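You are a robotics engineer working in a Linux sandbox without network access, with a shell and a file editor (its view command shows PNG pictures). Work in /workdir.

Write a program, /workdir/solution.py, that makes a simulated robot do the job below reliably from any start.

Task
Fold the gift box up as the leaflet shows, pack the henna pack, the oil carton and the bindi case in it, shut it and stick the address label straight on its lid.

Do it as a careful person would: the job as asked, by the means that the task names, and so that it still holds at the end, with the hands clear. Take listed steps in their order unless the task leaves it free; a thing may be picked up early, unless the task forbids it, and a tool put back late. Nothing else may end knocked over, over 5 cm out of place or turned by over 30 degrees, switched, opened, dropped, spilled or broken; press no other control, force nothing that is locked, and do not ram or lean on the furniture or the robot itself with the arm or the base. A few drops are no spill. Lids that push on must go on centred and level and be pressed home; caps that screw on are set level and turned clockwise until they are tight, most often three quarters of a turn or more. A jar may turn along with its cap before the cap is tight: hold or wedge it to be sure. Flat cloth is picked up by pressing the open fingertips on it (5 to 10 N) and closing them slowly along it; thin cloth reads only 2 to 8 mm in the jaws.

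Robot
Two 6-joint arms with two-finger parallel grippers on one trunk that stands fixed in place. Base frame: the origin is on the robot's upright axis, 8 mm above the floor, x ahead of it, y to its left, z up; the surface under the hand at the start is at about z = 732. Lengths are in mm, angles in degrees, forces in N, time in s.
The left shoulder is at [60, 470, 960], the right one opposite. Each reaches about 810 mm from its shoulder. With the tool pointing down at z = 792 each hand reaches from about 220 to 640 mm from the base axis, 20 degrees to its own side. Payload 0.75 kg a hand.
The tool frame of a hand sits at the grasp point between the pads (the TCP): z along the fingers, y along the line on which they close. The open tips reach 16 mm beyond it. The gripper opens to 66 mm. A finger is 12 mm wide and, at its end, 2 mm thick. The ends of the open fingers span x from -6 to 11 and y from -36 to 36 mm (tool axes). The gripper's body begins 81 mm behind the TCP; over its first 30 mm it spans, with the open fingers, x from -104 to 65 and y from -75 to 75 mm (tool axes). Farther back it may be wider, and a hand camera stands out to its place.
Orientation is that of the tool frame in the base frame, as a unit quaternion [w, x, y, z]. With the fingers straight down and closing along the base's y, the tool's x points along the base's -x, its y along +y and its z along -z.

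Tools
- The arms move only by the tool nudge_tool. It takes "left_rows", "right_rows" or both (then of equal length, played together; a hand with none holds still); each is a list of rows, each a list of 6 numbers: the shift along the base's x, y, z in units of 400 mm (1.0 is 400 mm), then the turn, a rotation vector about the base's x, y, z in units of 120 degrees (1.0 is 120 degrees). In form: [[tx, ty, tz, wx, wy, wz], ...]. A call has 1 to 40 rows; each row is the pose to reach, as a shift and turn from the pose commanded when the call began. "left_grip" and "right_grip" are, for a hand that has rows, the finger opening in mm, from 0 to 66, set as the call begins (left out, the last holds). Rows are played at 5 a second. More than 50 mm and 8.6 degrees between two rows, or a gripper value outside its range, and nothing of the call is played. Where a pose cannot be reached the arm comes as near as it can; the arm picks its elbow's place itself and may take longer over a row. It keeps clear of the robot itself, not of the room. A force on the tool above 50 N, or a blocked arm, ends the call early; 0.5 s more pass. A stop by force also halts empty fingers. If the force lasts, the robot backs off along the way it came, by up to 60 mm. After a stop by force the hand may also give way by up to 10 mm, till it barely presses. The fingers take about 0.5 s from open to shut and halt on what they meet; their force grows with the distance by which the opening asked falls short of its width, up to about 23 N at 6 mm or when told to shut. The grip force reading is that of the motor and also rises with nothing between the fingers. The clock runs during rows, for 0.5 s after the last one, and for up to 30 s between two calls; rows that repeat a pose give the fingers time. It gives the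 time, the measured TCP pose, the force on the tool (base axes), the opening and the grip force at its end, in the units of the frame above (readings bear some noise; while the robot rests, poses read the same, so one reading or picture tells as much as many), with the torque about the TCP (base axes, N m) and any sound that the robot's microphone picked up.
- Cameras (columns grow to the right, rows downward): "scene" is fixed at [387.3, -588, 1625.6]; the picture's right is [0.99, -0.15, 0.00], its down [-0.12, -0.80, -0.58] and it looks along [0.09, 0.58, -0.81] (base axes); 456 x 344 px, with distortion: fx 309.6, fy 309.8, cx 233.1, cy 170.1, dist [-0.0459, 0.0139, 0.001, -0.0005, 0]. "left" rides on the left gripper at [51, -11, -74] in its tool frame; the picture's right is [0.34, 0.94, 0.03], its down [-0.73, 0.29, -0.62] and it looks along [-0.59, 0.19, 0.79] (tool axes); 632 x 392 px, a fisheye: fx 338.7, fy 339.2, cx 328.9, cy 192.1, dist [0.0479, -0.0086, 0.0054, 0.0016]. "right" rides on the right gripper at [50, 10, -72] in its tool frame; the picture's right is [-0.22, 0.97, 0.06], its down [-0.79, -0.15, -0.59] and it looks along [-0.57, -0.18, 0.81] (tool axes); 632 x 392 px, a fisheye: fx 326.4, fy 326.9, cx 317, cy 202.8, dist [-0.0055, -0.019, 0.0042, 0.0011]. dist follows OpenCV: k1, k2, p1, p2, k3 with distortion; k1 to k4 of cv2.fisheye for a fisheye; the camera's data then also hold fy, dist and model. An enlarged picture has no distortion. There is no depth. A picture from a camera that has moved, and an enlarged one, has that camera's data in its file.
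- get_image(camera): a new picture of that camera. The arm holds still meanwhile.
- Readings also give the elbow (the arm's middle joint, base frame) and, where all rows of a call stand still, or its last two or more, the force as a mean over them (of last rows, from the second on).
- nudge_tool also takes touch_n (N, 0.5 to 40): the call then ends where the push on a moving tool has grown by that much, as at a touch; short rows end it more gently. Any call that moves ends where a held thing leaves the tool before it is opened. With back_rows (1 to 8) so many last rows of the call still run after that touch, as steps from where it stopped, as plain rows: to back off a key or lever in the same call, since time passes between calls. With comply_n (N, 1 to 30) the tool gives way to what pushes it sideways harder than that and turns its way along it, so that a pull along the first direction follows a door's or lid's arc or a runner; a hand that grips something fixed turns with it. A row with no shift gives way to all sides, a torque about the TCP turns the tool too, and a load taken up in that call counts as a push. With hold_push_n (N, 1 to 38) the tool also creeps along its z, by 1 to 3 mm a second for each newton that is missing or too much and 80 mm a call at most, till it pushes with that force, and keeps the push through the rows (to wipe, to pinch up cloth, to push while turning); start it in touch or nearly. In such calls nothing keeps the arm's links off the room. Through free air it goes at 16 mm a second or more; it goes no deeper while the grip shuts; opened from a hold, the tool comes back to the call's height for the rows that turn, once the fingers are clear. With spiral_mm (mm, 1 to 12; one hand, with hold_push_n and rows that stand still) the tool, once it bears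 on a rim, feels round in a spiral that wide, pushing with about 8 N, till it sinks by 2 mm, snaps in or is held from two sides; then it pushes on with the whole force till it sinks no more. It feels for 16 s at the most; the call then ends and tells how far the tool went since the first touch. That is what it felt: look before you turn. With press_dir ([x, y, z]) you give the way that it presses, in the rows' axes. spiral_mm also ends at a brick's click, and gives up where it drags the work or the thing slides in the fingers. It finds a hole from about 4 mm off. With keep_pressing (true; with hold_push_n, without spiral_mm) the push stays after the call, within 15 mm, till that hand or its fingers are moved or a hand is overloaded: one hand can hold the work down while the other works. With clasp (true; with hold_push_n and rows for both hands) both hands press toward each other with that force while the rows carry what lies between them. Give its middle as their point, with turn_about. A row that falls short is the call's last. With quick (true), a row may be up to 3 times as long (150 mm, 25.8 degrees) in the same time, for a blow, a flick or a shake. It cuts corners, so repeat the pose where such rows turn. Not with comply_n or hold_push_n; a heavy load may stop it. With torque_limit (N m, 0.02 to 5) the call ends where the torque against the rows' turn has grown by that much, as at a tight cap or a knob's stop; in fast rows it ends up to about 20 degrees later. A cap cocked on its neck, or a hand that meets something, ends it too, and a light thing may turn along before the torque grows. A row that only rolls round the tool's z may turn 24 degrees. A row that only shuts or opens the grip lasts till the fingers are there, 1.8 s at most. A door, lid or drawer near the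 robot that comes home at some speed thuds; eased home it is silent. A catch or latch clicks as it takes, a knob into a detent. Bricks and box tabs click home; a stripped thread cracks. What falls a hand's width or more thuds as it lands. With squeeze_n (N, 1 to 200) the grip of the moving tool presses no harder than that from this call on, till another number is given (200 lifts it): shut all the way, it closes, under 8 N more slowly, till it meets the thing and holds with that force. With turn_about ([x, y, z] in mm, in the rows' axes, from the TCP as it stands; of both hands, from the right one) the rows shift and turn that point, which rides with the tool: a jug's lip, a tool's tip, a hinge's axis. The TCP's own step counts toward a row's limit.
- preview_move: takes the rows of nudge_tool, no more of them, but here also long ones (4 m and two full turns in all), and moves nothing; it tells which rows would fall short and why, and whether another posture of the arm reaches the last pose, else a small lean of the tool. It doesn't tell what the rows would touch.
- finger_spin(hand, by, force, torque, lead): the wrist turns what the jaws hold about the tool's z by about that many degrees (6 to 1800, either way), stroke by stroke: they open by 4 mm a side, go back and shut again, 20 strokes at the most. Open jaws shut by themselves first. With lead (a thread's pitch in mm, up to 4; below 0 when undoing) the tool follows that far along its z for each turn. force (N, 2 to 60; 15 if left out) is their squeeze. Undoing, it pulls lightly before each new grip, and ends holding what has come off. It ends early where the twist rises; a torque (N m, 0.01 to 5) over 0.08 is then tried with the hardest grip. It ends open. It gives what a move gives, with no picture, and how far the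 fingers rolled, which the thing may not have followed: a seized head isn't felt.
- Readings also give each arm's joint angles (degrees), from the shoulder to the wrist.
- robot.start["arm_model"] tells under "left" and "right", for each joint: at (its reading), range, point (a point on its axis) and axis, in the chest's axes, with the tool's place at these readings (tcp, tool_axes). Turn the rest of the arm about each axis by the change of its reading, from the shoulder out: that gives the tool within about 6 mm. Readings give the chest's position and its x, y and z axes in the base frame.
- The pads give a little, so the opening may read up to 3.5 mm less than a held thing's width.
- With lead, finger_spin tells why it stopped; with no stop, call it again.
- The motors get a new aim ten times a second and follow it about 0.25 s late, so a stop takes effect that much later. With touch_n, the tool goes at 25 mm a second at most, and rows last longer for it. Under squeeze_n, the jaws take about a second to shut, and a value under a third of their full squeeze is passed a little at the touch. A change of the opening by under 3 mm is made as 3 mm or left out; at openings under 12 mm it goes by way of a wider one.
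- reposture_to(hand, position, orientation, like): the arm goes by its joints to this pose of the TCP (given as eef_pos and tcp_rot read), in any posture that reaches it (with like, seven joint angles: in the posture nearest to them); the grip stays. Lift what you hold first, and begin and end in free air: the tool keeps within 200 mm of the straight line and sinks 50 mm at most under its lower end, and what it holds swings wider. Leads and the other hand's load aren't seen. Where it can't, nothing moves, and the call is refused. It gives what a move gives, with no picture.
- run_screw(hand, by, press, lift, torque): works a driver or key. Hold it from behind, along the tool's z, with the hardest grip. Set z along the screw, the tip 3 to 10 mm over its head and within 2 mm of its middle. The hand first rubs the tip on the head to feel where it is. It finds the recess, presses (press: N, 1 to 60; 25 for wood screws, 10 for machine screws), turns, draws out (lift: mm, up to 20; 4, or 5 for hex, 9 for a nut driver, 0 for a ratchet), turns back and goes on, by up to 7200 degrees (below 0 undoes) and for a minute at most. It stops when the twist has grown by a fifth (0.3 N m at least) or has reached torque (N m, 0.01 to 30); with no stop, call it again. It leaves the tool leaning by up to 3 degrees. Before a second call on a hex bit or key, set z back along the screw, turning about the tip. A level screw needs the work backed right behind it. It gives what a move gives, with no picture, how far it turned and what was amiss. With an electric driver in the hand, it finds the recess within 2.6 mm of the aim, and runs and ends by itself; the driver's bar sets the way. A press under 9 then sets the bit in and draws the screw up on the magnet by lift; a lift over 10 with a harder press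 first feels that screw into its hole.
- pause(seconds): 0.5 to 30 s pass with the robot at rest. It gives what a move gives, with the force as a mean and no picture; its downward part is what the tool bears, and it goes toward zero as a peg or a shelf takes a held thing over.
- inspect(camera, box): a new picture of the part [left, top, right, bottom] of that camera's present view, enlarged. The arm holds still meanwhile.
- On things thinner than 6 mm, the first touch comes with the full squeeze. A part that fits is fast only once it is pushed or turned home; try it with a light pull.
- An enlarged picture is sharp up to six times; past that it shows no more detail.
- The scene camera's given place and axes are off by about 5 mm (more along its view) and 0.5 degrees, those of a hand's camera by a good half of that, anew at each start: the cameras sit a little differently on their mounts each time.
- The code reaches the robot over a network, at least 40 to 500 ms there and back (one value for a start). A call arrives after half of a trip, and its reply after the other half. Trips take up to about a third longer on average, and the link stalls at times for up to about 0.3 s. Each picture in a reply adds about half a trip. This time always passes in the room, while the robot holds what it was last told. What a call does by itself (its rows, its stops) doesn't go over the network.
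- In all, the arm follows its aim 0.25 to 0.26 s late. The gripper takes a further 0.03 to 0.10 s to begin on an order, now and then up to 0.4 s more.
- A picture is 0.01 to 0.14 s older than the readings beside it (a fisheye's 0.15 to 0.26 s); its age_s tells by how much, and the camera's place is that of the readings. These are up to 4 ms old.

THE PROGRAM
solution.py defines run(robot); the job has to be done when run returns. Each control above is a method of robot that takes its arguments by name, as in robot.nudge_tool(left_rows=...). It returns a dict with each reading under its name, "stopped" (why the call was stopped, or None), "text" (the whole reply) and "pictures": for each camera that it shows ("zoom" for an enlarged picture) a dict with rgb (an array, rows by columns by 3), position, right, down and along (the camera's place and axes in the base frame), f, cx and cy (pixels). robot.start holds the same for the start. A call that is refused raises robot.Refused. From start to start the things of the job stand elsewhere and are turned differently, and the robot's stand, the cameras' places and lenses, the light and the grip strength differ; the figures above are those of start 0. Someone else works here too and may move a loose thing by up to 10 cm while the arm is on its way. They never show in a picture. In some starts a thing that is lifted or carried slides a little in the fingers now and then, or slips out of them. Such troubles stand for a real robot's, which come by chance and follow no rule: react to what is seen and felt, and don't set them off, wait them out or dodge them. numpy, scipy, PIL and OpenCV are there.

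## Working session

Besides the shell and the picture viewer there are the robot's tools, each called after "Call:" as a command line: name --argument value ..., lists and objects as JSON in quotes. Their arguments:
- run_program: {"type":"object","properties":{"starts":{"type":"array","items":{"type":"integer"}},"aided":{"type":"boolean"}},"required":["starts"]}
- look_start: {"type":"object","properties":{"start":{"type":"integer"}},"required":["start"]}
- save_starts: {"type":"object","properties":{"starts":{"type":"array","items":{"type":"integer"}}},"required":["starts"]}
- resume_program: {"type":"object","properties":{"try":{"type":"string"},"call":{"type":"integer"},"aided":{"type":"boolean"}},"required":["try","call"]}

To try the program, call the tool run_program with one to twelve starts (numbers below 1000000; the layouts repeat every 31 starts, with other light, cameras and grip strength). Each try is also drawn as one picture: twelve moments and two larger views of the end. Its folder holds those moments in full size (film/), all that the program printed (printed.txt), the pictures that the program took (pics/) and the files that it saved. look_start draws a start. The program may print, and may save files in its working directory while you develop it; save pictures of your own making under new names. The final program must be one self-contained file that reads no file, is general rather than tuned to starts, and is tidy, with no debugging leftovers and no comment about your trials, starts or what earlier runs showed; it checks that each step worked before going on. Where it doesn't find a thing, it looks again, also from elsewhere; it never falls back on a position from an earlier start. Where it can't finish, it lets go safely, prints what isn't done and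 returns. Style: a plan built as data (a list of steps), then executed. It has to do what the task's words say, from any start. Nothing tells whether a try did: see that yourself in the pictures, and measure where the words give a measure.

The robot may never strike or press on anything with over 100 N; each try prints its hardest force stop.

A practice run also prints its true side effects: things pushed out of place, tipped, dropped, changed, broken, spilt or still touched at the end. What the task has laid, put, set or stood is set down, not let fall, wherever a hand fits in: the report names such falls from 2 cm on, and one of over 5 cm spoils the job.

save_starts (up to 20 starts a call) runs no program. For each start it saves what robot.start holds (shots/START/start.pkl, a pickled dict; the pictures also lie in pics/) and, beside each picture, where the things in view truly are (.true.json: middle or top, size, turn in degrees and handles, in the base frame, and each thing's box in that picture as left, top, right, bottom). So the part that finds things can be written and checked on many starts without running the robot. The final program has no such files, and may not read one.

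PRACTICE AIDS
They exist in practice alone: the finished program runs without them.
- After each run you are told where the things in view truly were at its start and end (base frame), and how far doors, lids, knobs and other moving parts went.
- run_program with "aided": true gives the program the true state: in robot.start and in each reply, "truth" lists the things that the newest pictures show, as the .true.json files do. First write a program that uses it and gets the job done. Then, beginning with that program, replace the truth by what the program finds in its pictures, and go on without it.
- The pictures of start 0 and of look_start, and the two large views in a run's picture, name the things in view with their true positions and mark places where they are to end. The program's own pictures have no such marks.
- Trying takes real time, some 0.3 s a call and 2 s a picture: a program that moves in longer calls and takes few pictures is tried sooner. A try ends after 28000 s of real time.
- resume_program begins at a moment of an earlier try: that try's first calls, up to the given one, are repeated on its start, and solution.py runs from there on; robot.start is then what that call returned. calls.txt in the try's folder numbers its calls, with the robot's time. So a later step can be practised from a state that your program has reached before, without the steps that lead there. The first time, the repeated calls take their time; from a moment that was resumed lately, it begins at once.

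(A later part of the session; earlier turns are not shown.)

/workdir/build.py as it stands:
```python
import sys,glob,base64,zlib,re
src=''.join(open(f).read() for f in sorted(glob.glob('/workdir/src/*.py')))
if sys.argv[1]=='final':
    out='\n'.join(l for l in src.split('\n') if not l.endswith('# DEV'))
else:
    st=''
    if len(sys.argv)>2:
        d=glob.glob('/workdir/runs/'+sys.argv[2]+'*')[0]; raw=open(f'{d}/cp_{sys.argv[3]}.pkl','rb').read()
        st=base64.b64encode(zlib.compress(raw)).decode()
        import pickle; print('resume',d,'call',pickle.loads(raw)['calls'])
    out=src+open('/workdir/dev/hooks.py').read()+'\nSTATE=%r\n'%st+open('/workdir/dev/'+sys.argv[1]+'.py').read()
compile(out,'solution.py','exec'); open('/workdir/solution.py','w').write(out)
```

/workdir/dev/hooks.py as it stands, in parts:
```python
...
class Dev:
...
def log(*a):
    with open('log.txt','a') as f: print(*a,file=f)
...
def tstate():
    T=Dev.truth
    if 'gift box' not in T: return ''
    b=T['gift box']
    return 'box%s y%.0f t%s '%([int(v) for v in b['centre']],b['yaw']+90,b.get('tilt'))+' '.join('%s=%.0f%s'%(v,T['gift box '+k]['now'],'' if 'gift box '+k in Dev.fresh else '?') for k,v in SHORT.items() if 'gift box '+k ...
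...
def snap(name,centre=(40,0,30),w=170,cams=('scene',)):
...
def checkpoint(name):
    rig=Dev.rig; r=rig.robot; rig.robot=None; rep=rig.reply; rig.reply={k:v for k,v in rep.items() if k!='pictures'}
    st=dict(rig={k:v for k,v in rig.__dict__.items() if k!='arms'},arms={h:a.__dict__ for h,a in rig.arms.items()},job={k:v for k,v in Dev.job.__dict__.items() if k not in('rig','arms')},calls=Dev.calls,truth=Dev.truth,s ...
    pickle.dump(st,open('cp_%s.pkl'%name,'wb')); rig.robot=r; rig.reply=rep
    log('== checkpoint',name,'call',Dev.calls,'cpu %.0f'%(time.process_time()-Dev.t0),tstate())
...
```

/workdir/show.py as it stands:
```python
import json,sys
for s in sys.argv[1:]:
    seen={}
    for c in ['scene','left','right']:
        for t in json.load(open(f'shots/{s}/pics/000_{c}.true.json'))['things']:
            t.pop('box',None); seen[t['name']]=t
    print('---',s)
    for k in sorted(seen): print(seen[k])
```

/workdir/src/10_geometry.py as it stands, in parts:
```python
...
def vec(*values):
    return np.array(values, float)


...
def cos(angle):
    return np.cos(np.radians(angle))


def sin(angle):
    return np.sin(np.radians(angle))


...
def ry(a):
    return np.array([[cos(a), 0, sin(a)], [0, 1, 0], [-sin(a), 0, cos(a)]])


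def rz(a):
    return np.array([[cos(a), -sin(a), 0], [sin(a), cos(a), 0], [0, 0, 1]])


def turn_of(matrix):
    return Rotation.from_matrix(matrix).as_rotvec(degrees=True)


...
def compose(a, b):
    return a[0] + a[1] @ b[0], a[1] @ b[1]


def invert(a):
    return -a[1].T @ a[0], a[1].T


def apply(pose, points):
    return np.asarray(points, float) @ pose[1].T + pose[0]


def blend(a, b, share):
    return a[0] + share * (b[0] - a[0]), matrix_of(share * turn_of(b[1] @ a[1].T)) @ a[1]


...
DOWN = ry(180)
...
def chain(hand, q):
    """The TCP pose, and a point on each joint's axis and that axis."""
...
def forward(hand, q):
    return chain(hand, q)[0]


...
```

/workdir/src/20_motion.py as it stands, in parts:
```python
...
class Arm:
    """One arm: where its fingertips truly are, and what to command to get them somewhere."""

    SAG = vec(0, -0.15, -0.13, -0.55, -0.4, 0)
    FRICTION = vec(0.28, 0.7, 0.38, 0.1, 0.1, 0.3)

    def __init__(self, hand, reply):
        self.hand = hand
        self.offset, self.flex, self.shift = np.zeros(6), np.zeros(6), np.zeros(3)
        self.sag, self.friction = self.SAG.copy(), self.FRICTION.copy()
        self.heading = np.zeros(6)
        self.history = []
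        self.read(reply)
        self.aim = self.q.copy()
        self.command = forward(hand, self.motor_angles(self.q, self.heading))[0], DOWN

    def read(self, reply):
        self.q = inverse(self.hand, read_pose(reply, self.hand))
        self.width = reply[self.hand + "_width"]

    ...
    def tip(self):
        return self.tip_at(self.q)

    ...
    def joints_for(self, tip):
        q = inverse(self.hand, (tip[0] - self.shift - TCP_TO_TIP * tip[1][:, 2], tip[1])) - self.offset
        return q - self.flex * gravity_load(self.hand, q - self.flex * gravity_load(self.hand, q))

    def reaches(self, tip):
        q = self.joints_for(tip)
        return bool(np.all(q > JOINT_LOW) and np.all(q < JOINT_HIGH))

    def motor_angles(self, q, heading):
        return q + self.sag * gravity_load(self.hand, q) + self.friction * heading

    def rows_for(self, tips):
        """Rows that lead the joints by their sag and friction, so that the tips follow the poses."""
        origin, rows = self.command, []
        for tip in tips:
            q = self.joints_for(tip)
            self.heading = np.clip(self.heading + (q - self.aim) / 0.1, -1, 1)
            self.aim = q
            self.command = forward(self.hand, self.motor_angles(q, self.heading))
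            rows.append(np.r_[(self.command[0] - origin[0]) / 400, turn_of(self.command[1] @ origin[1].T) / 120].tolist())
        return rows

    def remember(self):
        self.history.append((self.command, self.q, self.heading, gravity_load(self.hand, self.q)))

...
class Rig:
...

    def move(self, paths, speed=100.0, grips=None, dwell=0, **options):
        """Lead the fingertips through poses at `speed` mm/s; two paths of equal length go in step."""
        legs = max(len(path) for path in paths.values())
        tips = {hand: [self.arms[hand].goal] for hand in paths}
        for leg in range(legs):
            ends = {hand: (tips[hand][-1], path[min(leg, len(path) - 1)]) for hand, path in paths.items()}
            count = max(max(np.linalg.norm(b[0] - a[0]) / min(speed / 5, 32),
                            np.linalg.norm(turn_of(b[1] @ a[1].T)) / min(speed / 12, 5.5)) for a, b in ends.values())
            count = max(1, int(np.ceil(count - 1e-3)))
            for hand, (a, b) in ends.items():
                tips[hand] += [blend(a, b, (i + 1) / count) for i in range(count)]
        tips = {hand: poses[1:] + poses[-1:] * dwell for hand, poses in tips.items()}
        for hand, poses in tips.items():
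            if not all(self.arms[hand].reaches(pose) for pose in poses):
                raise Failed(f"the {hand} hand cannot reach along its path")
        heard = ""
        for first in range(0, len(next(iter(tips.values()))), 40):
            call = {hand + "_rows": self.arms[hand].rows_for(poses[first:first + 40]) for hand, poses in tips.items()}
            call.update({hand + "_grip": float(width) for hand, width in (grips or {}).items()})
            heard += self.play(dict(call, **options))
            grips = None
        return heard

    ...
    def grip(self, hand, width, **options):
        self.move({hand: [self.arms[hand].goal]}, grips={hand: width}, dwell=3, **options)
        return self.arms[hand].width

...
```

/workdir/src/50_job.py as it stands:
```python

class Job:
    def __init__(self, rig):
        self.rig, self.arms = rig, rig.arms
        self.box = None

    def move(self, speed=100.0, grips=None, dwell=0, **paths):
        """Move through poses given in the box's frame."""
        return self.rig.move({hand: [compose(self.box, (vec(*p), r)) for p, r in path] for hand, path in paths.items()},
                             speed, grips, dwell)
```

View /workdir/start0/pics/000_scene.png

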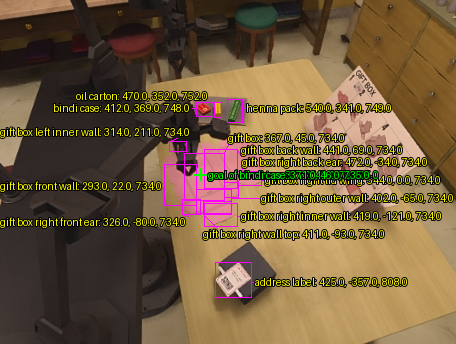

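View /workdir/runs/010_start1/film.png

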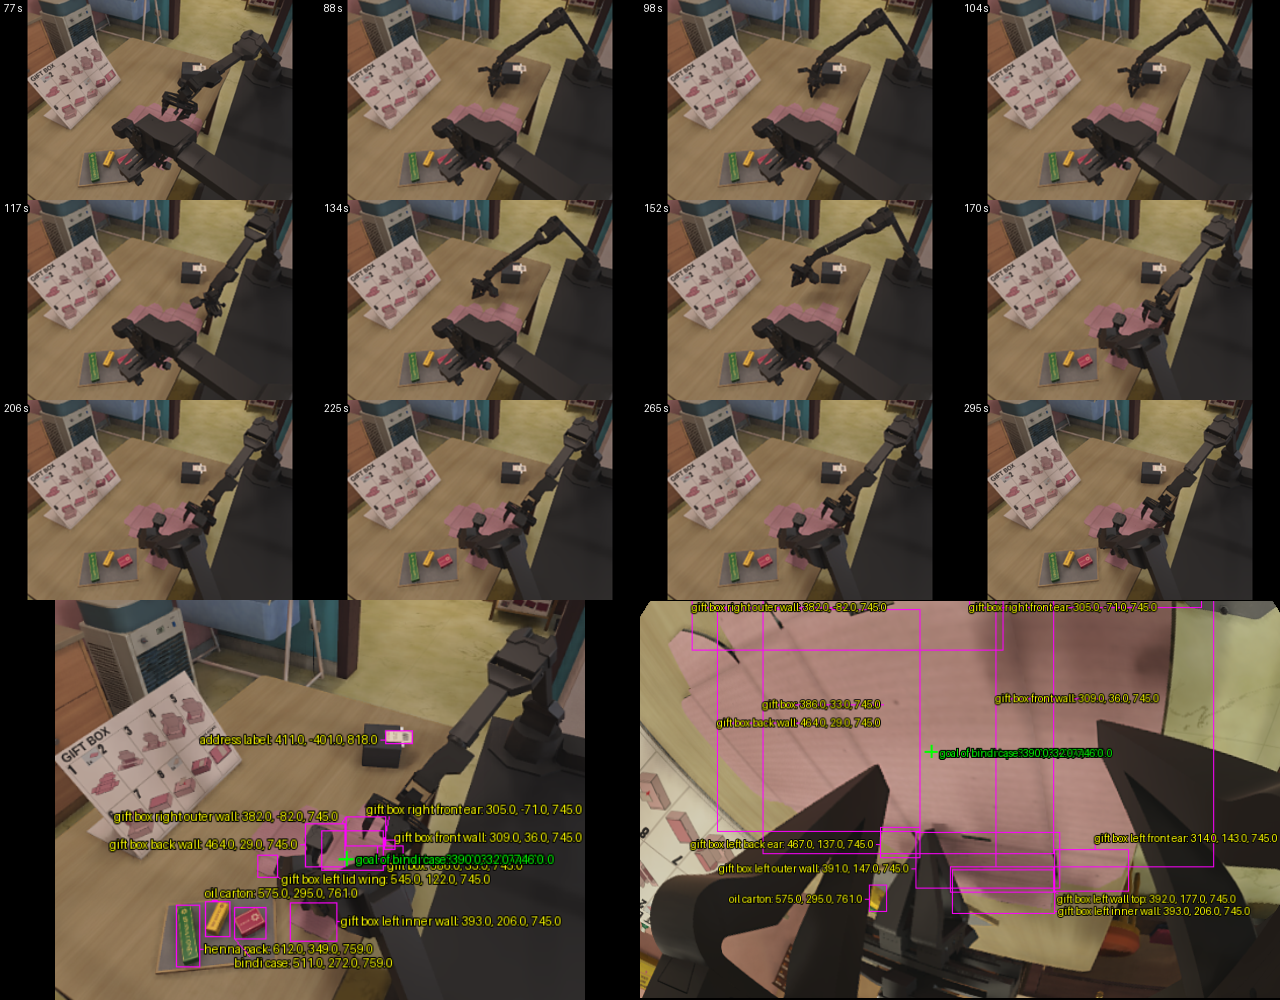

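```bash
cd /workdir && ls pics | head -60; python3 show.py 1 | cut -c1-420; cat shots/1/pics/*scene*.true.json | head -c 3000
```

```text
f00.png
f01.png
f02.png
f03.png
f04.png
f05.png
f06.png
f07.png
f08.png
f09.png
f10.png
f11.png
f12.png
f13.png
f14.png
f15.png
f16.png
f17.png
f18.png
f19.png
f20.png
f21.png
f22.png
f23.png
f24.png
f25.png
f26.png
f27.png
f28.png
m.png
m2.png
s0.png
--- 1
{'name': 'address label', 'centre': [411.0, -401.0, 818.0], 'size': [55.0, 78.0, 0.0], 'yaw': -70.0, 'tilt': 0, 'foot_top_z': [818.0, 819.0]}
{'name': 'bindi case', 'centre': [511.0, 272.0, 759.0], 'size': [53.0, 43.0, 17.0], 'yaw': 57.0, 'tilt': 0, 'foot_top_z': [751.0, 768.0]}
{'name': 'gift box', 'centre': [384.0, 35.0, 745.0], 'size': [176.0, 103.0, 3.0], 'yaw': -93.0, 'tilt': 0, 'foot_top_z': [743.0, 746.0]}
{'name': 'gift box front wall', 'centre': [306.0, 39.0, 745.0], 'moves': 'turns', 'axis': [0.06, 1.0, 0.0], 'pivot': [332.0, 37.0, 745.0], 'now': 0.0, 'shut_open': [90.0, 0.0]}
{'name': 'gift box inside', 'top': [388.0, 34.0, 746.0], 'size': [132.0, 76.0], 'yaw': -93.0}
{'name': 'gift box left back ear', 'centre': [466.0, 137.0, 745.0], 'handles': [[463.0, 155.0, 745.0]], 'moves': 'turns', 'axis': [1.0, -0.06, 0.0], 'pivot': [467.0, 115.0, 745.0], 'now': 0.0, 'shut_open': [90.0, 0.0]}
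{'name': 'gift box left front ear', 'centre': [313.0, 146.0, 745.0], 'handles': [[318.0, 163.0, 745.0]], 'moves': 'turns', 'axis': [1.0, -0.06, 0.0], 'pivot': [310.0, 124.0, 745.0], 'now': -0.0, 'shut_open': [90.0, 0.0]}
{'name': 'gift box left inner wall', 'centre': [394.0, 208.0, 745.0], 'handles': [[395.0, 226.0, 745.0]], 'moves': 'turns', 'axis': [1.0, -0.06, 0.0], 'pivot': [392.0, 182.0, 745.0], 'now': -0.0, 'shut_open': [90.0, 0.0]}
{'name': 'gift box left outer wall', 'centre': [390.0, 149.0, 745.0], 'moves': 'turns', 'axis': [1.0, -0.06, 0.0], 'pivot': [389.0, 123.0, 745.0], 'now': -0.0, 'shut_open': [90.0, 0.0]}
{'name': 'gift box left wall top', 'centre': [392.0, 179.0, 745.0], 'moves': 'turns', 'axis': [1.0, -0.06, 0.0], 'pivot': [392.0, 176.0, 745.0], 'now': -0.0, 'shut_open': [90.0, 0.0]}
{'name': 'gift box right front ear', 'centre': [301.0, -68.0, 745.0], 'handles': [[304.0, -86.0, 745.0]], 'moves': 'turns', 'axis': [-1.0, 0.06, 0.0], 'pivot': [300.0, -46.0, 745.0], 'now': -0.0, 'shut_open': [90.0, 0.0]}
{'name': 'gift box right inner wall', 'centre': [374.0, -139.0, 745.0], 'handles': [[373.0, -157.0, 745.0]], 'moves': 'turns', 'axis': [-1.0, 0.06, 0.0], 'pivot': [375.0, -113.0, 745.0], 'now': -0.0, 'shut_open': [90.0, 0.0]}
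{'name': 'gift box right outer wall', 'centre': [377.0, -80.0, 745.0], 'moves': 'turns', 'axis': [-1.0, 0.06, 0.0], 'pivot': [379.0, -54.0, 745.0], 'now': -0.0, 'shut_open': [90.0, 0.0]}
{'name': 'gift box right wall top', 'centre': [376.0, -110.0, 745.0], 'moves': 'turns', 'axis': [-1.0, 0.06, 0.0], 'pivot': [376.0, -107.0, 745.0], 'now': -0.0, 'shut_open': [90.0, 0.0]}
{'name': 'henna pack', 'centre': [612.0, 349.0, 759.0], 'size': [125.0, 30.0, 17.0], 'yaw': 135.0, 'tilt': 0, 'foot_top_z': [751.0, 768.0]}
{'name': 'oil carton', 'centre': [575.0, 295.0, 761.0], 'size': [66.0, 22.0, 21.0], 'yaw': 101.0, 'tilt': 0, 'foot_top_z': [751.0, 772.0]}
{"time_s": 0.0, "things": [{"name": "gift box", "centre": [384.0, 35.0, 745.0], "size": [176.0, 103.0, 3.0], "yaw": -93.0, "tilt": 0, "foot_top_z": [743.0, 746.0], "box": [221, 199, 283, 259]}, {"name": "henna pack", "centre": [612.0, 349.0, 759.0], "size": [125.0, 30.0, 17.0], "yaw": 135.0, "tilt": 0, "foot_top_z": [751.0, 768.0], "box": [104, 262, 124, 315]}, {"name": "gift box inside", "top": [388.0, 34.0, 746.0], "size": [132.0, 76.0], "yaw": -93.0}, {"name": "oil carton", "centre": [575.0, 295.0, 761.0], "size": [66.0, 22.0, 21.0], "yaw": 101.0, "tilt": 0, "foot_top_z": [751.0, 772.0], "box": [129, 259, 150, 289]}, {"name": "bindi case", "centre": [511.0, 272.0, 759.0], "size": [53.0, 43.0, 17.0], "yaw": 57.0, "tilt": 0, "foot_top_z": [751.0, 768.0], "box": [154, 264, 181, 291]}, {"name": "address label", "centre": [411.0, -401.0, 818.0], "size": [55.0, 78.0, 0.0], "yaw": -70.0, "tilt": 0, "foot_top_z": [818.0, 819.0], "box": [284, 112, 307, 123]}, {"name": "gift box left inner wall", "centre": [394.0, 208.0, 745.0], "handles": [[395.0, 226.0, 745.0]], "moves": "turns", "axis": [1.0, -0.06, 0.0], "pivot": [392.0, 182.0, 745.0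], "now": -0.0, "shut_open": [90.0, 0.0], "box": [201, 260, 245, 294]}, {"name": "gift box left wall top", "centre": [392.0, 179.0, 745.0], "moves": "turns", "axis": [1.0, -0.06, 0.0], "pivot": [392.0, 176.0, 745.0], "now": -0.0, "shut_open": [90.0, 0.0], "box": [211, 259, 246, 277]}, {"name": "gift box left outer wall", "centre": [390.0, 149.0, 745.0], "moves": "turns", "axis": [1.0, -0.06, 0.0], "pivot": [389.0, 123.0, 745.0], "now": -0.0, "shut_open": [90.0, 0.0], "box": [210, 243, 256, 276]}, {"name": "gift box left front ear", "centre": [313.0, 146.0, 745.0], "handles": [[318.0, 163.0, 745.0]], "moves": "turns", "axis": [1.0, -0.06, 0.0], "pivot": [310.0, 124.0, 745.0], "now": -0.0, "shut_open": [90.0, 0.0], "box": [251, 259, 274, 279]}, {"name": "gift box right front ear", "centre": [301.0, -68.0, 745.0], "handles": [[304.0, -86.0, 745.0]], "moves": "turns", "axis": [-1.0, 0.06, 0.0], "pivot": [300.0, -46.0, 745.0], "now": -0.0, "shut_open": [90.0, 0.0]}, {"name": "gift box left back ear", "centre": [466.0, 137.0, 745.0], "handles": [[463.0, 155.0, 745.0]], "moves": "turns", "axis": [1.0, -0.06, 0.0], "pivot": [467.0, 115.0, 745.0], "now": 0.0, "shut_open": [90.0, 0.0], "box": [202, 234, 220, 254]}, {"name": "gift box right outer wall", "centre": [377.0, -80.0, 745.0], "moves": "turns", "axis": [-1.0, 0.06, 0.0], "pivot": [379.0, -54.0, 745.0], "now": -0.0, "shut_open": [90.0, 0.0], "box": [251, 187, 284, 211]}, {"name": "gift box right wall top", "centre": [376.0, -110.0, 745.0], "moves": "turns", "axis": [-1.0, 0.06, 0.0], "pivot": [376.0, -107.0, 745.0], "now": -0.0, "shut_open": [90.0, 0.0]}, {"name": "gift box front wall", "centre": [306.0, 39.0, 745.0], "moves": "turns", "axis": [0.06, 1.0, 0.0], "pivot": [332.0, 37.0, 745.0], "now": 0.0, "shut_open": [90.0,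 0.0], "box": [256, 212, 295, 267]}, {"name": "gift 
```

```bash
cd /workdir && head -36 runs/010_start1/log.txt | cut -d'|' -f1 | cut -c1-90; python3 - <<'E'
import pickle
r=pickle.load(open('/workdir/runs/010_start1/rec.pkl','rb'))
print(r[5]['o']['text'])
print([k for k in r[5]['o']])
E
```

```text
#46 R [-33 -413 256] e[-0.2 -1.1 0.7] F[3 1 1] w0 
#47 R [120 -200 10] e[-1.9 -1.5 -2.8] F[-3 -2 2] w0 
#48 R [120 -200 -0] e[0.2 -0.1 1.1] F[-6 -5 6] w0 
#49 R [120 -200 -4] e[0.4 -0.1 5 ] F[-10 -9 13] w0 
#50 R [120 -200 -8] e[0.4 -0 8.9] F[-13 -12 18] w0 
#51 R [124 -200 -8] e[-3.5 -0 8.9] F[-17 -13 18] w0 
#52 R [116 -200 -8] e[4.3 -0.2 9.2] F[2 -2 5] w0 
#53 R [120 -196 -8] e[0.6 -4.2 8.9] F[-15 -14 19] w0 
#54 R [120 -204 -8] e[0.2 3.9 9.1] F[1 1 5] w0 
#55 R [120 -204 -12] e[0.5 3.9 13 ] F[-13 -9 22] w0 
#56 R [120 -200 -0] e[0.3 -0 1 ] F[-3 -2 -2] w0 
#57 R [120 -200 100] e[0.2 0.1 0.3] F[-0 -1 -4] w0 
#58 R [-120 -170 10] e[-1.1 -0.8 -1 ] F[0 1 1] w0 
#59 R [-120 -170 -0] e[-1 -0.7 -2 ] F[-0 -0 1] w0 
#60 R [-120 -170 -4] e[-1.2 -1 -2.2] F[-0 1 2] w0 
#61 R [-120 -170 -8] e[-1.2 -1.3 -1.4] F[-0 -1 2] w0 
#62 R [-116 -170 -8] e[0.5 -0.1 -1 ] F[-3 -4 2] w0 
#63 R [-124 -170 -8] e[1.4 -0.2 0.4] F[3 4 -2] w0 
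#64 R [-120 -166 -8] e[0.1 0.2 -0.7] F[-2 -4 1] w0 
#65 R [-120 -174 -8] e[0.1 0.9 -0.2] F[2 4 -2] w0 
#66 R [-120 -174 -12] e[0.2 -0.5 -0.8] F[-1 -0 1] w0 
#67 R [-120 -170 -0] e[1.7 0.8 0.9] F[-0 -1 -2] w0 
#68 R [-120 -170 100] e[1.4 0.3 0.3] F[-0 -0 -3] w0 
#69 R [200 -130 10] e[0.3 -0.6 0.5] F[-4 -2 3] w0 
#70 R [200 -130 -0] e[0.6 -0.5 1.3] F[-6 -4 5] w0 
#71 R [200 -130 -4] e[0.9 -0.4 5.1] F[-13 -10 12] w0 
#72 R [200 -130 -8] e[1.2 -0.4 9 ] F[-21 -15 20] w0 
#73 R [204 -130 -8] e[-1.2 0.7 9 ] F[-22 -15 20] w0 
#74 R [196 -130 -8] e[7 -0.1 9.7] F[7 4 -2] w0 
#75 R [200 -126 -8] e[3.7 -4.1 9.3] F[-20 -18 18] w0 
#76 R [200 -134 -8] e[3.1 3.7 9.5] F[3 3 1] w0 
#77 R [200 -134 -12] e[3.5 3.9 13.2] F[-12 -8 16] w0 
#78 R [200 -130 -0] e[2.1 0.6 1.7] F[2 1 -3] w0 
#79 R [200 -130 100] e[-0.3 -0.2 -0.9] F[0 -0 -3] w0 
#80 L [30 70 60] e[0.3 0.6 -0.6] F[-4 3 2] w0 R [-76 -40 38] e[-0.4 0.5 -0.4] F[-1 -6 2] w
#81 L [30 70 13] e[-0.5 -0.2 -0.2] F[-3 2 3] w0 R [-76 -40 13] e[0.5 -0.1 -0.5] F[2 1 3] w
clock: 94.7
left_eef_pos: [329.9, 379.7, 1016.3]
left_tcp_rot: [0.004, 0.174, 0.985, 0.002]
left_contact_force: [3.8, -0.7, 0.1]
left_mean force: [3.7, -1.97, 1.1]
left_ft_torque: [-0.06, -0.05, 0.03]
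left_width: 65.9
left_gripper_force: 0.1
left_joint angles: [18.7, -13.6, 0.0, 113.1, -0.3, 80.1, -1.3]
left_elbow: [48.0, 474.0, 1265.9]
right_eef_pos: [489.3, -180.0, 754.9]
right_tcp_rot: [-0.008, 0.029, 0.968, 0.249]
right_contact_force: [-18.0, -11.6, 18.2]
right_mean force: [-17.69, -12.11, 19.71]
right_ft_torque: [0.0, 0.04, 0.01]
right_width: 0.0
right_gripper_force: 25.5
right_joint angles: [24.2, 44.1, 0.0, 88.8, 40.9, 42.3, -2.1]
right_elbow: [289.1, -366.9, 1134.1]
right joints allow a turn about the tool's z of: [170.0, -170.0]
chest position: [-0.9, -0.2, 960.0]
chest axes: [[1.0, 0.0, 0.0006], [0.0, 1.0, 0.0001], [-0.0006, -0.0001, 1.0]]
['stopped', 'text', 'clock', 'left_eef_pos', 'left_tcp_rot', 'left_contact_force', 'left_mean force', 'left_ft_torque', 'left_width', 'left_gripper_force', 'left_joint angles', 'left_elbow', 'right_eef_pos', 'right_tcp_rot', 'right_contact_force', 'right_mean force', 'right_ft_torque', 'right_width', 'right_gripper_force', 'right_joint angles', 'right_elbow', "right joints allow a turn about the tool's z of", 'chest position', 'chest axes', 'truth']
```

```bash
cd /workdir && python3 - <<'E'
import re
p='src/20_motion.py'; s=open(p).read()
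s=s.replace('''    FRICTION = vec(0.28, 0.7, 0.38, 0.1, 0.1, 0.3)
''','''    FRICTION = vec(0.28, 0.7, 0.38, 0.1, 0.1, 0.3)
    COMPLIANCE = vec(0.6, 0.31, 0.35, 1.0, 0.5, 2.0)
    push = np.zeros(3)
    lead = np.zeros(6)
''')
a=s.index('    def rows_for'); b=s.index('    def remember')
s=s[:a]+'''    def rows_for(self, steps):
        """Rows that lead the joints by their sag, their friction and the push wanted at each pose."""
        origin, rows = self.command, []
        for tip, self.push in steps:
            q = self.joints_for(tip)
            _, points, axes = chain(self.hand, q)
            lead = self.COMPLIANCE * np.sum(np.cross(tip[0] - points, self.push) * axes, 1) / 1000
            self.heading = np.clip(self.heading + (q + lead - self.aim - self.lead) / 0.1, -1, 1)
            self.aim, self.lead = q, lead
            self.command = forward(self.hand, self.motor_angles(q, self.heading) + lead)
            rows.append(np.r_[(self.command[0] - origin[0]) / 400, turn_of(self.command[1] @ origin[1].T) / 120].tolist())
        return rows

'''+s[b:]
s=s.replace('''    def move(self, paths, speed=100.0, grips=None, dwell=0, **options):
        """Lead the fingertips through poses at `speed` mm/s; two paths of equal length go in step."""
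        legs = max(len(path) for path in paths.values())
        tips = {hand: [self.arms[hand].goal] for hand in paths}
        for leg in range(legs):
            ends = {hand: (tips[hand][-1], path[min(leg, len(path) - 1)]) for hand, path in paths.items()}
            count = max(max(np.linalg.norm(b[0] - a[0]) / min(speed / 5, 32),
                            np.linalg.norm(turn_of(b[1] @ a[1].T)) / min(speed / 12, 5.5)) for a, b in ends.values())
            count = max(1, int(np.ceil(count - 1e-3)))
            for hand, (a, b) in ends.items():
                tips[hand] += [blend(a, b, (i + 1) / count) for i in range(count)]
        tips = {hand: poses[1:] + poses[-1:] * dwell for hand, poses in tips.items()}
        for hand, poses in tips.items():
            if not all(self.arms[hand].reaches(pose) for pose in poses):
''','''    def move(self, paths, speed=100.0, grips=None, dwell=0, **options):
        """Lead the fingertips through (position, rotation[, push]) at `speed` mm/s; two paths go in step."""
        legs = max(len(path) for path in paths.values())
        tips = {hand: [(self.arms[hand].goal, self.arms[hand].push)] for hand in paths}
        for leg in range(legs):
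            ends = {}
            for hand, path in paths.items():
                position, rotation, push = (*path[min(leg, len(path) - 1)], np.zeros(3))[:3]
                ends[hand] = *tips[hand][-1], (position, rotation), push
            count = max(max(np.linalg.norm(b[0] - a[0]) / min(speed / 5, 32), np.linalg.norm(g - f) / 5,
                            np.linalg.norm(turn_of(b[1] @ a[1].T)) / min(speed / 10, 5.5)) for a, f, b, g in ends.values())
            count = max(1, int(np.ceil(count - 1e-3)))
            for hand, (a, f, b, g) in ends.items():
                tips[hand] += [(blend(a, b, t), f + t * (g - f)) for t in np.arange(1, count + 1) / count]
        tips = {hand: poses[1:] + poses[-1:] * dwell for hand, poses in tips.items()}
        for hand, poses in tips.items():
            if not all(self.arms[hand].reaches(pose) for pose, _ in poses):
''')
s=s.replace("self.move({hand: [self.arms[hand].goal]}, grips","self.move({hand: [(*self.arms[hand].goal, self.arms[hand].push)]}, grips")
open(p,'w').write(s)
open('src/50_job.py','w').write('''

class Job:
    def __init__(self, rig):
        self.rig, self.arms = rig, rig.arms
        self.box = None

    def move(self, speed=100.0, grips=None, dwell=0, **paths):
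        """Move through (position, rotation[, push]) given in the box's frame."""
        paths = {hand: [(*compose(self.box, (vec(*p), r)), *(self.box[1] @ f for f in push)) for p, r, *push in path]
                 for hand, path in paths.items()}
        return self.rig.move(paths, speed, grips, dwell)
''')
E
cat > dev/e3.py <<'E'
def experiment(job):
    rig=job.rig
    RL=rz(-90)@ry(-45)@DOWN
    def Lp(z,F=(0,0,0)): return [(vec(5,25,3+z)-RL@vec(10,0,0),RL,vec(*F))]
    def R(x,z,tilt,F=(0,0,0)):
        RR=ry(-tilt)@rz(90)@ry(-10)@DOWN
        f=RR@vec(10,33,0)
        return [(vec(x,-35,z)-f,RR,vec(*F))]
    job.move(left=Lp(50),right=R(-107,30,10),grips={'right':66,'left':66})
    job.move(30,left=Lp(0),right=R(-107,5,10))
    job.move(10,left=Lp(0,(0,0,-20)),right=R(-107,0.3,10))
    job.move(10,right=R(-103.7,0.5,10))
    job.move(10,left=Lp(0,(-4,0,-20)),right=R(-103.7,0.5,10,(8,0,0)))
    def E(a,f=8): return R(-51.6-52.1*cos(a),0.5+52.1*sin(a),10,(f*cos(a),0,-f*sin(a)))
    for a in (5,10,20,30,40,50,60): job.move(15,right=E(a))
    snap('b',(0,0,20),cams=['left','right'])
    job.move(15,right=E(60,0),left=Lp(0,(0,0,-20)))
    job.move(30,right=R(-110,50,10))
    snap('c',(0,0,20),cams=['left','right'])
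    job.move(30,right=R(-110,4,20))
    def A(a,r=44): return R(-51.6-r*cos(a)-1.5*sin(a),1.5+r*sin(a)-1.5*cos(a),20+max(0,a-100))
    job.move(30,right=A(5))
    for a in (70,90,110,130):
        job.move(30,right=sum([A(b) for b in range(20,a+1,10)],[]))
        job.move(60,right=sum([A(b) for b in range(a-10,19,-10)],[]))
        rig.robot.pause(seconds=10); log('paused',tstate())
    snap('d',(0,0,20),cams=['left','right'])
E
python3 build.py e3 006 cal
```

```text
resume /workdir/runs/006_start1 call 45
```

Call:
resume_program --try "006_start1" --call 45 --aided true

```text
start 1: the program ran to its end; ended at 186 s after 34 calls; force stops 0; side effects: bk box is still touched; picture: runs/011_start1/film.png
truly, at the start (base frame, mm): gift box middle [384.0, 35.0, 745.0], turned -93.0 degrees; henna pack middle [612.0, 349.0, 759.0], turned 135.0 degrees; gift box inside top [388.0, 34.0, 746.0], turned -93.0 degrees; oil carton middle [575.0, 295.0, 761.0], turned 101.0 degrees; bindi case middle [511.0, 272.0, 759.0], turned 57.0 degrees; address label middle [411.0, -401.0, 818.0], turned -70.0 degrees; gift box left inner wall middle [394.0, 208.0, 745.0], turned to -0.0 degrees (shut 90.0, open 0.0); gift box left wall top middle [392.0, 179.0, 745.0], turned to -0.0 degrees (shut 90.0, open 0.0); gift box left outer wall middle [390.0, 149.0, 745.0], turned to -0.0 degrees (shut 90.0, open 0.0); gift box left front ear middle [313.0, 146.0, 745.0], turned to -0.0 degrees (shut 90.0, open 0.0); gift box right front ear middle [301.0, -68.0, 745.0], turned to -0.0 degrees (shut 90.0, open 0.0); gift box left back ear middle [466.0, 137.0, 745.0], turned to 0.0 degrees (shut 90.0, open 0.0); gift box right outer wall middle [377.0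, -80.0, 745.0], turned to -0.0 degrees (shut 90.0, open 0.0); gift box right wall top middle [376.0, -110.0, 745.0], turned to -0.0 degrees (shut 90.0, open 0.0); gift box front wall middle [306.0, 39.0, 745.0], turned to 0.0 degrees (shut 90.0, open 0.0); gift box right inner wall middle [374.0, -139.0, 745.0], turned to -0.0 degrees (shut 90.0, open 0.0)
truly, at the end (base frame, mm): gift box middle [384.0, 35.0, 745.0], turned -93.0 degrees; henna pack middle [612.0, 349.0, 759.0], turned 135.0 degrees; gift box inside top [388.0, 34.0, 746.0], turned -93.0 degrees; oil carton middle [575.0, 295.0, 761.0], turned 101.0 degrees; bindi case middle [511.0, 272.0, 759.0], turned 57.0 degrees; address label middle [411.0, -401.0, 818.0], turned -70.0 degrees; gift box front wall middle [306.0, 39.0, 745.0], turned to 0.3 degrees (shut 90.0, open 0.0); gift box back wall middle [462.0, 30.0, 745.0], turned to 0.0 degrees (shut 90.0, open 0.0); gift box left outer wall middle [390.0, 149.0, 745.0], turned to 0.0 degrees (shut 90.0, open 0.0); gift box right front ear middle [301.0, -68.0, 745.0], turned to -0.0 degrees (shut 90.0, open 0.0); gift box left back ear middle [466.0, 137.0, 745.0], turned to 0.0 degrees (shut 90.0, open 0.0); gift box left front ear middle [313.0, 146.0, 745.0], turned to -0.0 degrees (shut 90.0, open 0.0); gift box right outer wall middle [377.0, -80.0, 745.0], turned to 0.0 degrees (shut 90.0, open 0.0); gift box left wall top middle [392.0, 179.0, 745.0], turned to -0.0 degrees (shut 90.0, open 0.0); gift box right wall top middle [376.0, -110.0, 745.0], turned to -0.0 degrees (shut 90.0, open 0.0); gift box left inner wall middle [393.0, 208.0, 745.0], turned to -0.0 degrees (shut 90.0, open 0.0)
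truly, parts that move: gift box left inner wall turns from 90 (shut) to 0 (open) degrees: -0 at the start, -0 to -0 on the way, -0 at the end; gift box left wall top turns from 90 (shut) to 0 (open) degrees: -0 at the start, -0 to -0 on the way, -0 at the end; gift box left outer wall turns from 90 (shut) to 0 (open) degrees: -0 at the start, -0 to -0 on the way, 0 at the end; gift box left front ear turns from 90 (shut) to 0 (open) degrees: -0 at the start, -0 to -0 on the way, -0 at the end; gift box right front ear turns from 90 (shut) to 0 (open) degrees: -0 at the start, -0 to -0 on the way, -0 at the end; gift box left back ear turns from 90 (shut) to 0 (open) degrees: 0 at the start, 0 to 0 on the way, 0 at the end; gift box right outer wall turns from 90 (shut) to 0 (open) degrees: -0 at the start, -0 to -0 on the way, 0 at the end; gift box right wall top turns from 90 (shut) to 0 (open) degrees: -0 at the start, -0 to -0 on the way, -0 at the end
END box[384, 35, 745] y-3 t0
```

```bash
cd /workdir && COLS=2 W=600 ./L
```

```text
runs/011_start1
08:40
#46 L [5 18 60] e[-0.8 0.7 -1.1] F[-3 2 2] w66 R [-75 -25 37] e[-0.5 -0.9 -0.4] F[-3 -5 1] w66 | box[384, 35, 745] y-3 t0   
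#47 L [5 18 10] e[-0.8 -1.5 1 ] F[-4 4 5] w66 R [-75 -25 12] e[-0.3 -2.2 -2 ] F[1 -1 2] w66 | box[384, 34, 745] y-3 t0   
#48 L [5 18 10] e[-0.5 -1.4 0.2] F[4 -2 27] w66 R [-75 -25 8] e[-0.3 -1.9 -1.5] F[-0 -1 2] w66 | box[384, 34, 745] y-3 t0   
#49 R [-72 -25 8] e[-0.9 0.6 0.2] F[-4 -5 1] w66 | box[384, 34, 745] y-3 t0   
#50 L [5 18 10] e[-0.4 -1.3 0.2] F[11 -2 29] w66 R [-72 -25 8] e[-0.7 1.4 0.8] F[-8 0 -3] w66 | box[384, 34, 745] y-3 t0   
#51 R [-71 -25 12] e[-0.6 1.6 -2.4] F[-7 4 -4] w66 | box[384, 34, 745] y-3 t0 F=2  
#52 R [-71 -25 17] e[-1.1 1.5 -3.3] F[-7 1 -4] w66 | box[384, 34, 745] y-3 t0 F=6  
#53 R [-68 -25 26] e[26.2 -10.6 -1.8] F[2 1 -4] w66 | box[384, 34, 745] y-3 t0   
#54 R [-65 -25 34] e[21 -11.1 -6 ] F[-1 -0 -2] w66 | box[384, 34, 745] y-3 t0   
#55 R [-59 -25 41] e[15.7 -11.1 -8.8] F[-1 -1 -3] w66 | box[384, 34, 745] y-3 t0   
#56 R [-53 -25 48] e[12.3 -11.6 -10.5] F[-1 -1 -3] w66 | box[384, 34, 745] y-3 t0   
#57 R [-45 -25 53] e[8.7 -10.9 -12.9] F[-4 -6 0] w66 | box[384, 34, 745] y-3 t0   
  snap 2 b box[384, 34, 745] y-3 t0 
#60 L [5 18 10] e[-0.7 -1.5 0.3] F[1 -3 18] w66 R [-45 -25 53] e[-0.4 0.6 0 ] F[2 1 -2] w66 | box[384, 34, 745] y-3 t0   
#61 R [-78 -25 57] e[0.3 0.3 -1 ] F[3 7 -2] w66 | box[384, 34, 745] y-3 t0   
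  snap 4 c box[384, 34, 745] y-3 t0 
#64 R [-80 -25 17] e[-0.2 0.1 -0.1] F[1 1 2] w66 | box[384, 34, 745] y-3 t0   
#65 R [-65 -25 17] e[0.3 0.2 0.2] F[-2 -6 1] w66 | box[384, 34, 745] y-3 t0   
#66 R [-38 -25 55] e[-0.4 0.3 -1.8] F[-1 -2 -2] w66 | box[384, 34, 745] y-3 t0   
#67 R [-63 -25 28] e[1.5 -0.4 -0.1] F[1 2 1] w66 | box[384, 34, 745] y-3 t0   
paused box[384, 34, 745] y-3 t0 
#69 R [-23 -25 58] e[-0.2 0.7 0.4] F[-3 -6 1] w66 | box[384, 34, 745] y-3 t0   
#70 R [-63 -25 28] e[0.6 -0.2 -0.3] F[0 1 1] w66 | box[384, 34, 745] y-3 t0   
paused box[384, 34, 745] y-3 t0 
#72 R [-10 -25 61] e[-0.1 1.4 1 ] F[3 7 -2] w66 | box[384, 34, 745] y-3 t0   
#73 R [-63 -25 28] e[1.4 -0.4 -0.5] F[1 1 2] w66 | box[384, 34, 745] y-3 t0   
paused box[384, 34, 745] y-3 t0 
#75 R [-5 -25 63] e[1 0 -0.7] F[1 2 2] w66 | box[384, 34, 745] y-3 t0   
#76 R [-63 -25 28] e[1.4 -0.1 -0.4] F[0 1 2] w66 | box[384, 34, 745] y-3 t0   
paused box[384, 35, 745] y-3 t0 
  snap 6 d box[384, 35, 745] y-3 t0 
```

```bash
cd /workdir && cat > dev/e4.py <<'E'
def experiment(job):
    rig=job.rig
    RL=rz(-90)@ry(-45)@DOWN
    def Lp(z,F=(0,0,0),x=15): return [(vec(x,35,3+z)-RL@vec(10,0,0),RL,vec(*F))]
    def R(x,z,tilt,F=(0,0,0)):
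        RR=ry(-tilt)@rz(90)@ry(-20)@DOWN
        f=RR@vec(10,33,0)
        return [(vec(x,-45,z)-f,RR,vec(*F))]
    job.move(left=Lp(50),grips={'left':66})
    job.move(30,left=Lp(0)+Lp(0,(0,0,-4)))
    job.move(20,left=Lp(0,(-1,0,-4),-10))
    T=Dev.truth['gift box']; job.box=(vec(*T['centre'][:2],job.box[0][2]),rz(T['yaw']+90))
    p=apply(invert(job.box),job.arms['left'].tip[0])
    job.move(10,left=[(p,RL,vec(0,0,-15))])
    job.move(right=R(-125,40,35),grips={'right':66})
    job.move(30,right=R(-120,-10,35)+R(-100,-10,35))
    snap('a',(0,0,20),cams=['right'])
    checkpoint('under')
    def A(a,r=45): return R(-51.6-r*cos(a)-1.5*sin(a),1.5+r*sin(a)-1.5*cos(a),max(0,35-a/3))
    for a in (0,5,10,15,20,30): job.move(20,right=A(a))
    for a in (30,50,70,90,110,130):
        job.move(30,right=sum([A(b) for b in range(max(10,a-70),a+1,10)],[]))
        job.move(60,right=sum([A(b) for b in range(a-10,max(-1,a-71),-10)],[]))
        rig.robot.pause(seconds=10); log('paused',tstate())
    snap('d',(0,0,20),cams=['left','right'])
E
python3 build.py e4 006 cal
```

```text
resume /workdir/runs/006_start1 call 45
```

Call:
resume_program --try "006_start1" --call 45 --aided true

```text
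start 1: the program ran to its end; ended at 98 s after 5 calls; force stops 0; side effects: bk box is still touched; picture: runs/012_start1/film.png
truly, at the start (base frame, mm): gift box middle [384.0, 35.0, 745.0], turned -93.0 degrees; henna pack middle [612.0, 349.0, 759.0], turned 135.0 degrees; gift box inside top [388.0, 34.0, 746.0], turned -93.0 degrees; oil carton middle [575.0, 295.0, 761.0], turned 101.0 degrees; bindi case middle [511.0, 272.0, 759.0], turned 57.0 degrees; address label middle [411.0, -401.0, 818.0], turned -70.0 degrees; gift box left inner wall middle [394.0, 208.0, 745.0], turned to -0.0 degrees (shut 90.0, open 0.0); gift box left wall top middle [392.0, 179.0, 745.0], turned to -0.0 degrees (shut 90.0, open 0.0); gift box left outer wall middle [390.0, 149.0, 745.0], turned to -0.0 degrees (shut 90.0, open 0.0); gift box left front ear middle [313.0, 146.0, 745.0], turned to -0.0 degrees (shut 90.0, open 0.0); gift box right front ear middle [301.0, -68.0, 745.0], turned to -0.0 degrees (shut 90.0, open 0.0); gift box left back ear middle [466.0, 137.0, 745.0], turned to 0.0 degrees (shut 90.0, open 0.0); gift box right outer wall middle [377.0, -80.0, 745.0], turned to -0.0 degrees (shut 90.0, open 0.0); gift box right wall top middle [376.0, -110.0, 745.0], turned to -0.0 degrees (shut 90.0, open 0.0); gift box front wall middle [306.0, 39.0, 745.0], turned to 0.0 degrees (shut 90.0, open 0.0); gift box right inner wall middle [374.0, -139.0, 745.0], turned to -0.0 degrees (shut 90.0, open 0.0)
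truly, at the end (base frame, mm): gift box middle [374.0, 37.0, 745.0], turned -92.0 degrees; henna pack middle [612.0, 349.0, 759.0], turned 135.0 degrees; gift box inside top [378.0, 37.0, 746.0], turned -92.0 degrees; oil carton middle [575.0, 295.0, 761.0], turned 101.0 degrees; bindi case middle [511.0, 272.0, 759.0], turned 57.0 degrees; address label middle [411.0, -401.0, 818.0], turned -70.0 degrees; gift box left outer wall middle [378.0, 152.0, 745.0], turned to 0.0 degrees (shut 90.0, open 0.0); gift box back wall middle [452.0, 34.0, 745.0], turned to 0.0 degrees (shut 90.0, open 0.0); gift box front wall middle [296.0, 40.0, 745.0], turned to 0.0 degrees (shut 90.0, open 0.0); gift box left back ear middle [454.0, 141.0, 745.0], turned to 0.0 degrees (shut 90.0, open 0.0); gift box right front ear middle [293.0, -67.0, 745.0], turned to 0.0 degrees (shut 90.0, open 0.0); gift box left wall top middle [379.0, 182.0, 745.0], turned to -0.0 degrees (shut 90.0, open 0.0); gift box left front ear middle [301.0, 147.0, 745.0], turned to 0.0 degrees (shut 90.0, open 0.0); gift box left inner wall middle [380.0, 211.0, 745.0], turned to -0.0 degrees (shut 90.0, open 0.0); gift box right outer wall middle [370.0, -78.0, 745.0], turned to 0.0 degrees (shut 90.0, open 0.0); gift box lid middle [528.0, 31.0, 745.0], turned to -0.0 degrees (shut 90.0, open 0.0)
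truly, parts that move: gift box left inner wall turns from 90 (shut) to 0 (open) degrees: -0 at the start, -0 to -0 on the way, -0 at the end; gift box left wall top turns from 90 (shut) to 0 (open) degrees: -0 at the start, -0 to -0 on the way, -0 at the end; gift box left outer wall turns from 90 (shut) to 0 (open) degrees: -0 at the start, -0 to -0 on the way, 0 at the end; gift box left front ear turns from 90 (shut) to 0 (open) degrees: -0 at the start, -0 to -0 on the way, 0 at the end; gift box right front ear turns from 90 (shut) to 0 (open) degrees: -0 at the start, -0 to -0 on the way, 0 at the end; gift box left back ear turns from 90 (shut) to 0 (open) degrees: 0 at the start, 0 to 0 on the way, 0 at the end; gift box right outer wall turns from 90 (shut) to 0 (open) degrees: -0 at the start, -0 to -0 on the way, 0 at the end; gift box right wall top turns from 90 (shut) to 0 (open) degrees: -0 at the start, -0 to -0 on the way, -0 at the end
^^
  File "solution.py", line 278, in play
    raise Failed("a move ended early")
<run_path>.Failed: a move ended early

END box[374, 37, 745] y-2 t0
```

```bash
cd /workdir && COLS=2 W=600 ./L
```

```text
runs/012_start1
08:41
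#46 L [15 28 60] e[-1.3 1 -0.4] F[-3 2 2] w66 | box[384, 35, 745] y-3 t0   
#47 L [15 28 10] e[-1.2 -0.1 0.6] F[2 1 10] w66 | box[384, 35, 745] y-3 t0   
#48 L [-10 28 10] e[5.9 5 0.9] F[6 -1 1] w66 | box[374, 37, 745] y-2 t0   
#49 L [10 32 11] e[-0.9 0.2 -0.7] F[2 -2 21] w66 | box[374, 37, 745] y-2 t0   
#50 R [-100 -36 62] e[2 -4.3 3.9] F[-1 -6 5] w66 | box[374, 37, 745] y-2 t0   ["right hand out of reach, approached as far as the arm can: row 22 (row 22: the arm would meet the robot's body; short by 5.0 mm and 1.0 degrees)"]
Traceback (most recent call last):
<run_path>.Failed: a move ended early
```

```bash
cd /workdir && cat > dev/e5.py <<'E'
def experiment(job):
    import re
    rig=job.rig; arm=rig.arms['right']; z0=job.box[0][2]
    def probe(R,y,z,x0=400,dx=6):
        rows=[np.r_[(vec(x0-dx*i,y,z0+z)-16*R[:,2]-arm.command[0])/400,turn_of(R@arm.command[1].T)/120].tolist() for i in range(40)]
        t=rig.robot.preview_move(right_rows=rows)['text']
        m=re.search(r'row[s]? (\d+)',t)
        i=int(m.group(1))-1 if m else 40
        tip=vec(x0-dx*i,y,z0+z)
        return tip,tip-215.8*R[:,2],t
    first=True
    for name,R in (('down',DOWN),('r90',rz(90)@DOWN),('r180',rz(150)@DOWN),('t20 r90',ry(-20)@rz(90)@DOWN),('t35 r90',ry(-35)@rz(90)@DOWN),('t35 r0',ry(-35)@DOWN),('t55 r90',ry(-55)@rz(90)@DOWN),('t35 l45',ry(-35)@rz(90)@ry(-45)@DOWN),('t60 l60',ry(-60)@rz(90)@ry(-60)@DOWN),('t-20 r90',ry(20)@rz(90)@DOWN)):
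        for y,z in ((0,0),(-150,0),(0,60),(0,150)):
            tip,w,t=probe(R,y,z)
            if first: log(t); first=False
            log(name,y,z,'tip',tip.round(),'wrist',w.round(),t[t.find('('):][:70])
E
python3 build.py e5 006 cal
```

```text
resume /workdir/runs/006_start1 call 45
```

Call:
resume_program --try "006_start1" --call 45

```text
start 1: the program ran to its end; ended at 93 s after 40 calls; force stops 0; side effects: none; picture: runs/013_start1/film.png
truly, at the start (base frame, mm): gift box middle [384.0, 35.0, 745.0], turned -93.0 degrees; henna pack middle [612.0, 349.0, 759.0], turned 135.0 degrees; gift box inside top [388.0, 34.0, 746.0], turned -93.0 degrees; oil carton middle [575.0, 295.0, 761.0], turned 101.0 degrees; bindi case middle [511.0, 272.0, 759.0], turned 57.0 degrees; address label middle [411.0, -401.0, 818.0], turned -70.0 degrees; gift box left inner wall middle [394.0, 208.0, 745.0], turned to -0.0 degrees (shut 90.0, open 0.0); gift box left wall top middle [392.0, 179.0, 745.0], turned to -0.0 degrees (shut 90.0, open 0.0); gift box left outer wall middle [390.0, 149.0, 745.0], turned to -0.0 degrees (shut 90.0, open 0.0); gift box left front ear middle [313.0, 146.0, 745.0], turned to -0.0 degrees (shut 90.0, open 0.0); gift box right front ear middle [301.0, -68.0, 745.0], turned to -0.0 degrees (shut 90.0, open 0.0); gift box left back ear middle [466.0, 137.0, 745.0], turned to 0.0 degrees (shut 90.0, open 0.0); gift box right outer wall middle [377.0, -80.0, 745.0], turned to -0.0 degrees (shut 90.0, open 0.0); gift box right wall top middle [376.0, -110.0, 745.0], turned to -0.0 degrees (shut 90.0, open 0.0); gift box front wall middle [306.0, 39.0, 745.0], turned to 0.0 degrees (shut 90.0, open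 0.0); gift box right inner wall middle [374.0, -139.0, 745.0], turned to -0.0 degrees (shut 90.0, open 0.0)
truly, at the end (base frame, mm): gift box middle [384.0, 35.0, 745.0], turned -93.0 degrees; henna pack middle [612.0, 349.0, 759.0], turned 135.0 degrees; gift box inside top [388.0, 34.0, 746.0], turned -93.0 degrees; oil carton middle [575.0, 295.0, 761.0], turned 101.0 degrees; bindi case middle [511.0, 272.0, 759.0], turned 57.0 degrees; address label middle [411.0, -401.0, 818.0], turned -70.0 degrees; label feeder middle [452.0, -387.0, 781.0], turned -70.0 degrees; gift box left inner wall middle [394.0, 208.0, 745.0], turned to -0.0 degrees (shut 90.0, open 0.0); gift box left wall top middle [392.0, 179.0, 745.0], turned to -0.0 degrees (shut 90.0, open 0.0); gift box left front ear middle [313.0, 146.0, 745.0], turned to -0.0 degrees (shut 90.0, open 0.0); gift box left outer wall middle [390.0, 149.0, 745.0], turned to -0.0 degrees (shut 90.0, open 0.0); gift board middle [562.0, 313.0, 747.0], turned -58.0 degrees; gift box right inner wall middle [374.0, -139.0, 745.0], turned to -0.0 degrees (shut 90.0, open 0.0); gift box right wall top middle [376.0, -110.0, 745.0], turned to -0.0 degrees (shut 90.0, open 0.0); gift box right outer wall middle [377.0, -80.0, 745.0], turned to -0.0 degrees (shut 90.0, open 0.0); gift box right front ear middle [301.0, -68.0, 745.0], turned to -0.0 degrees (shut 90.0, open 0.0)
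truly, parts that move: gift box left inner wall turns from 90 (shut) to 0 (open) degrees: -0 at the start, -0 to -0 on the way, -0 at the end; gift box left wall top turns from 90 (shut) to 0 (open) degrees: -0 at the start, -0 to -0 on the way, -0 at the end; gift box left outer wall turns from 90 (shut) to 0 (open) degrees: -0 at the start, -0 to -0 on the way, -0 at the end; gift box left front ear turns from 90 (shut) to 0 (open) degrees: -0 at the start, -0 to -0 on the way, -0 at the end; gift box right front ear turns from 90 (shut) to 0 (open) degrees: -0 at the start, -0 to -0 on the way, -0 at the end; gift box left back ear turns from 90 (shut) to 0 (open) degrees: 0 at the start, 0 to 0 on the way, 0 at the end; gift box right outer wall turns from 90 (shut) to 0 (open) degrees: -0 at the start, -0 to -0 on the way, -0 at the end; gift box right wall top turns from 90 (shut) to 0 (open) degrees: -0 at the start, -0 to -0 on the way, -0 at the end
END box[384, 35, 745] y-3 t0
```

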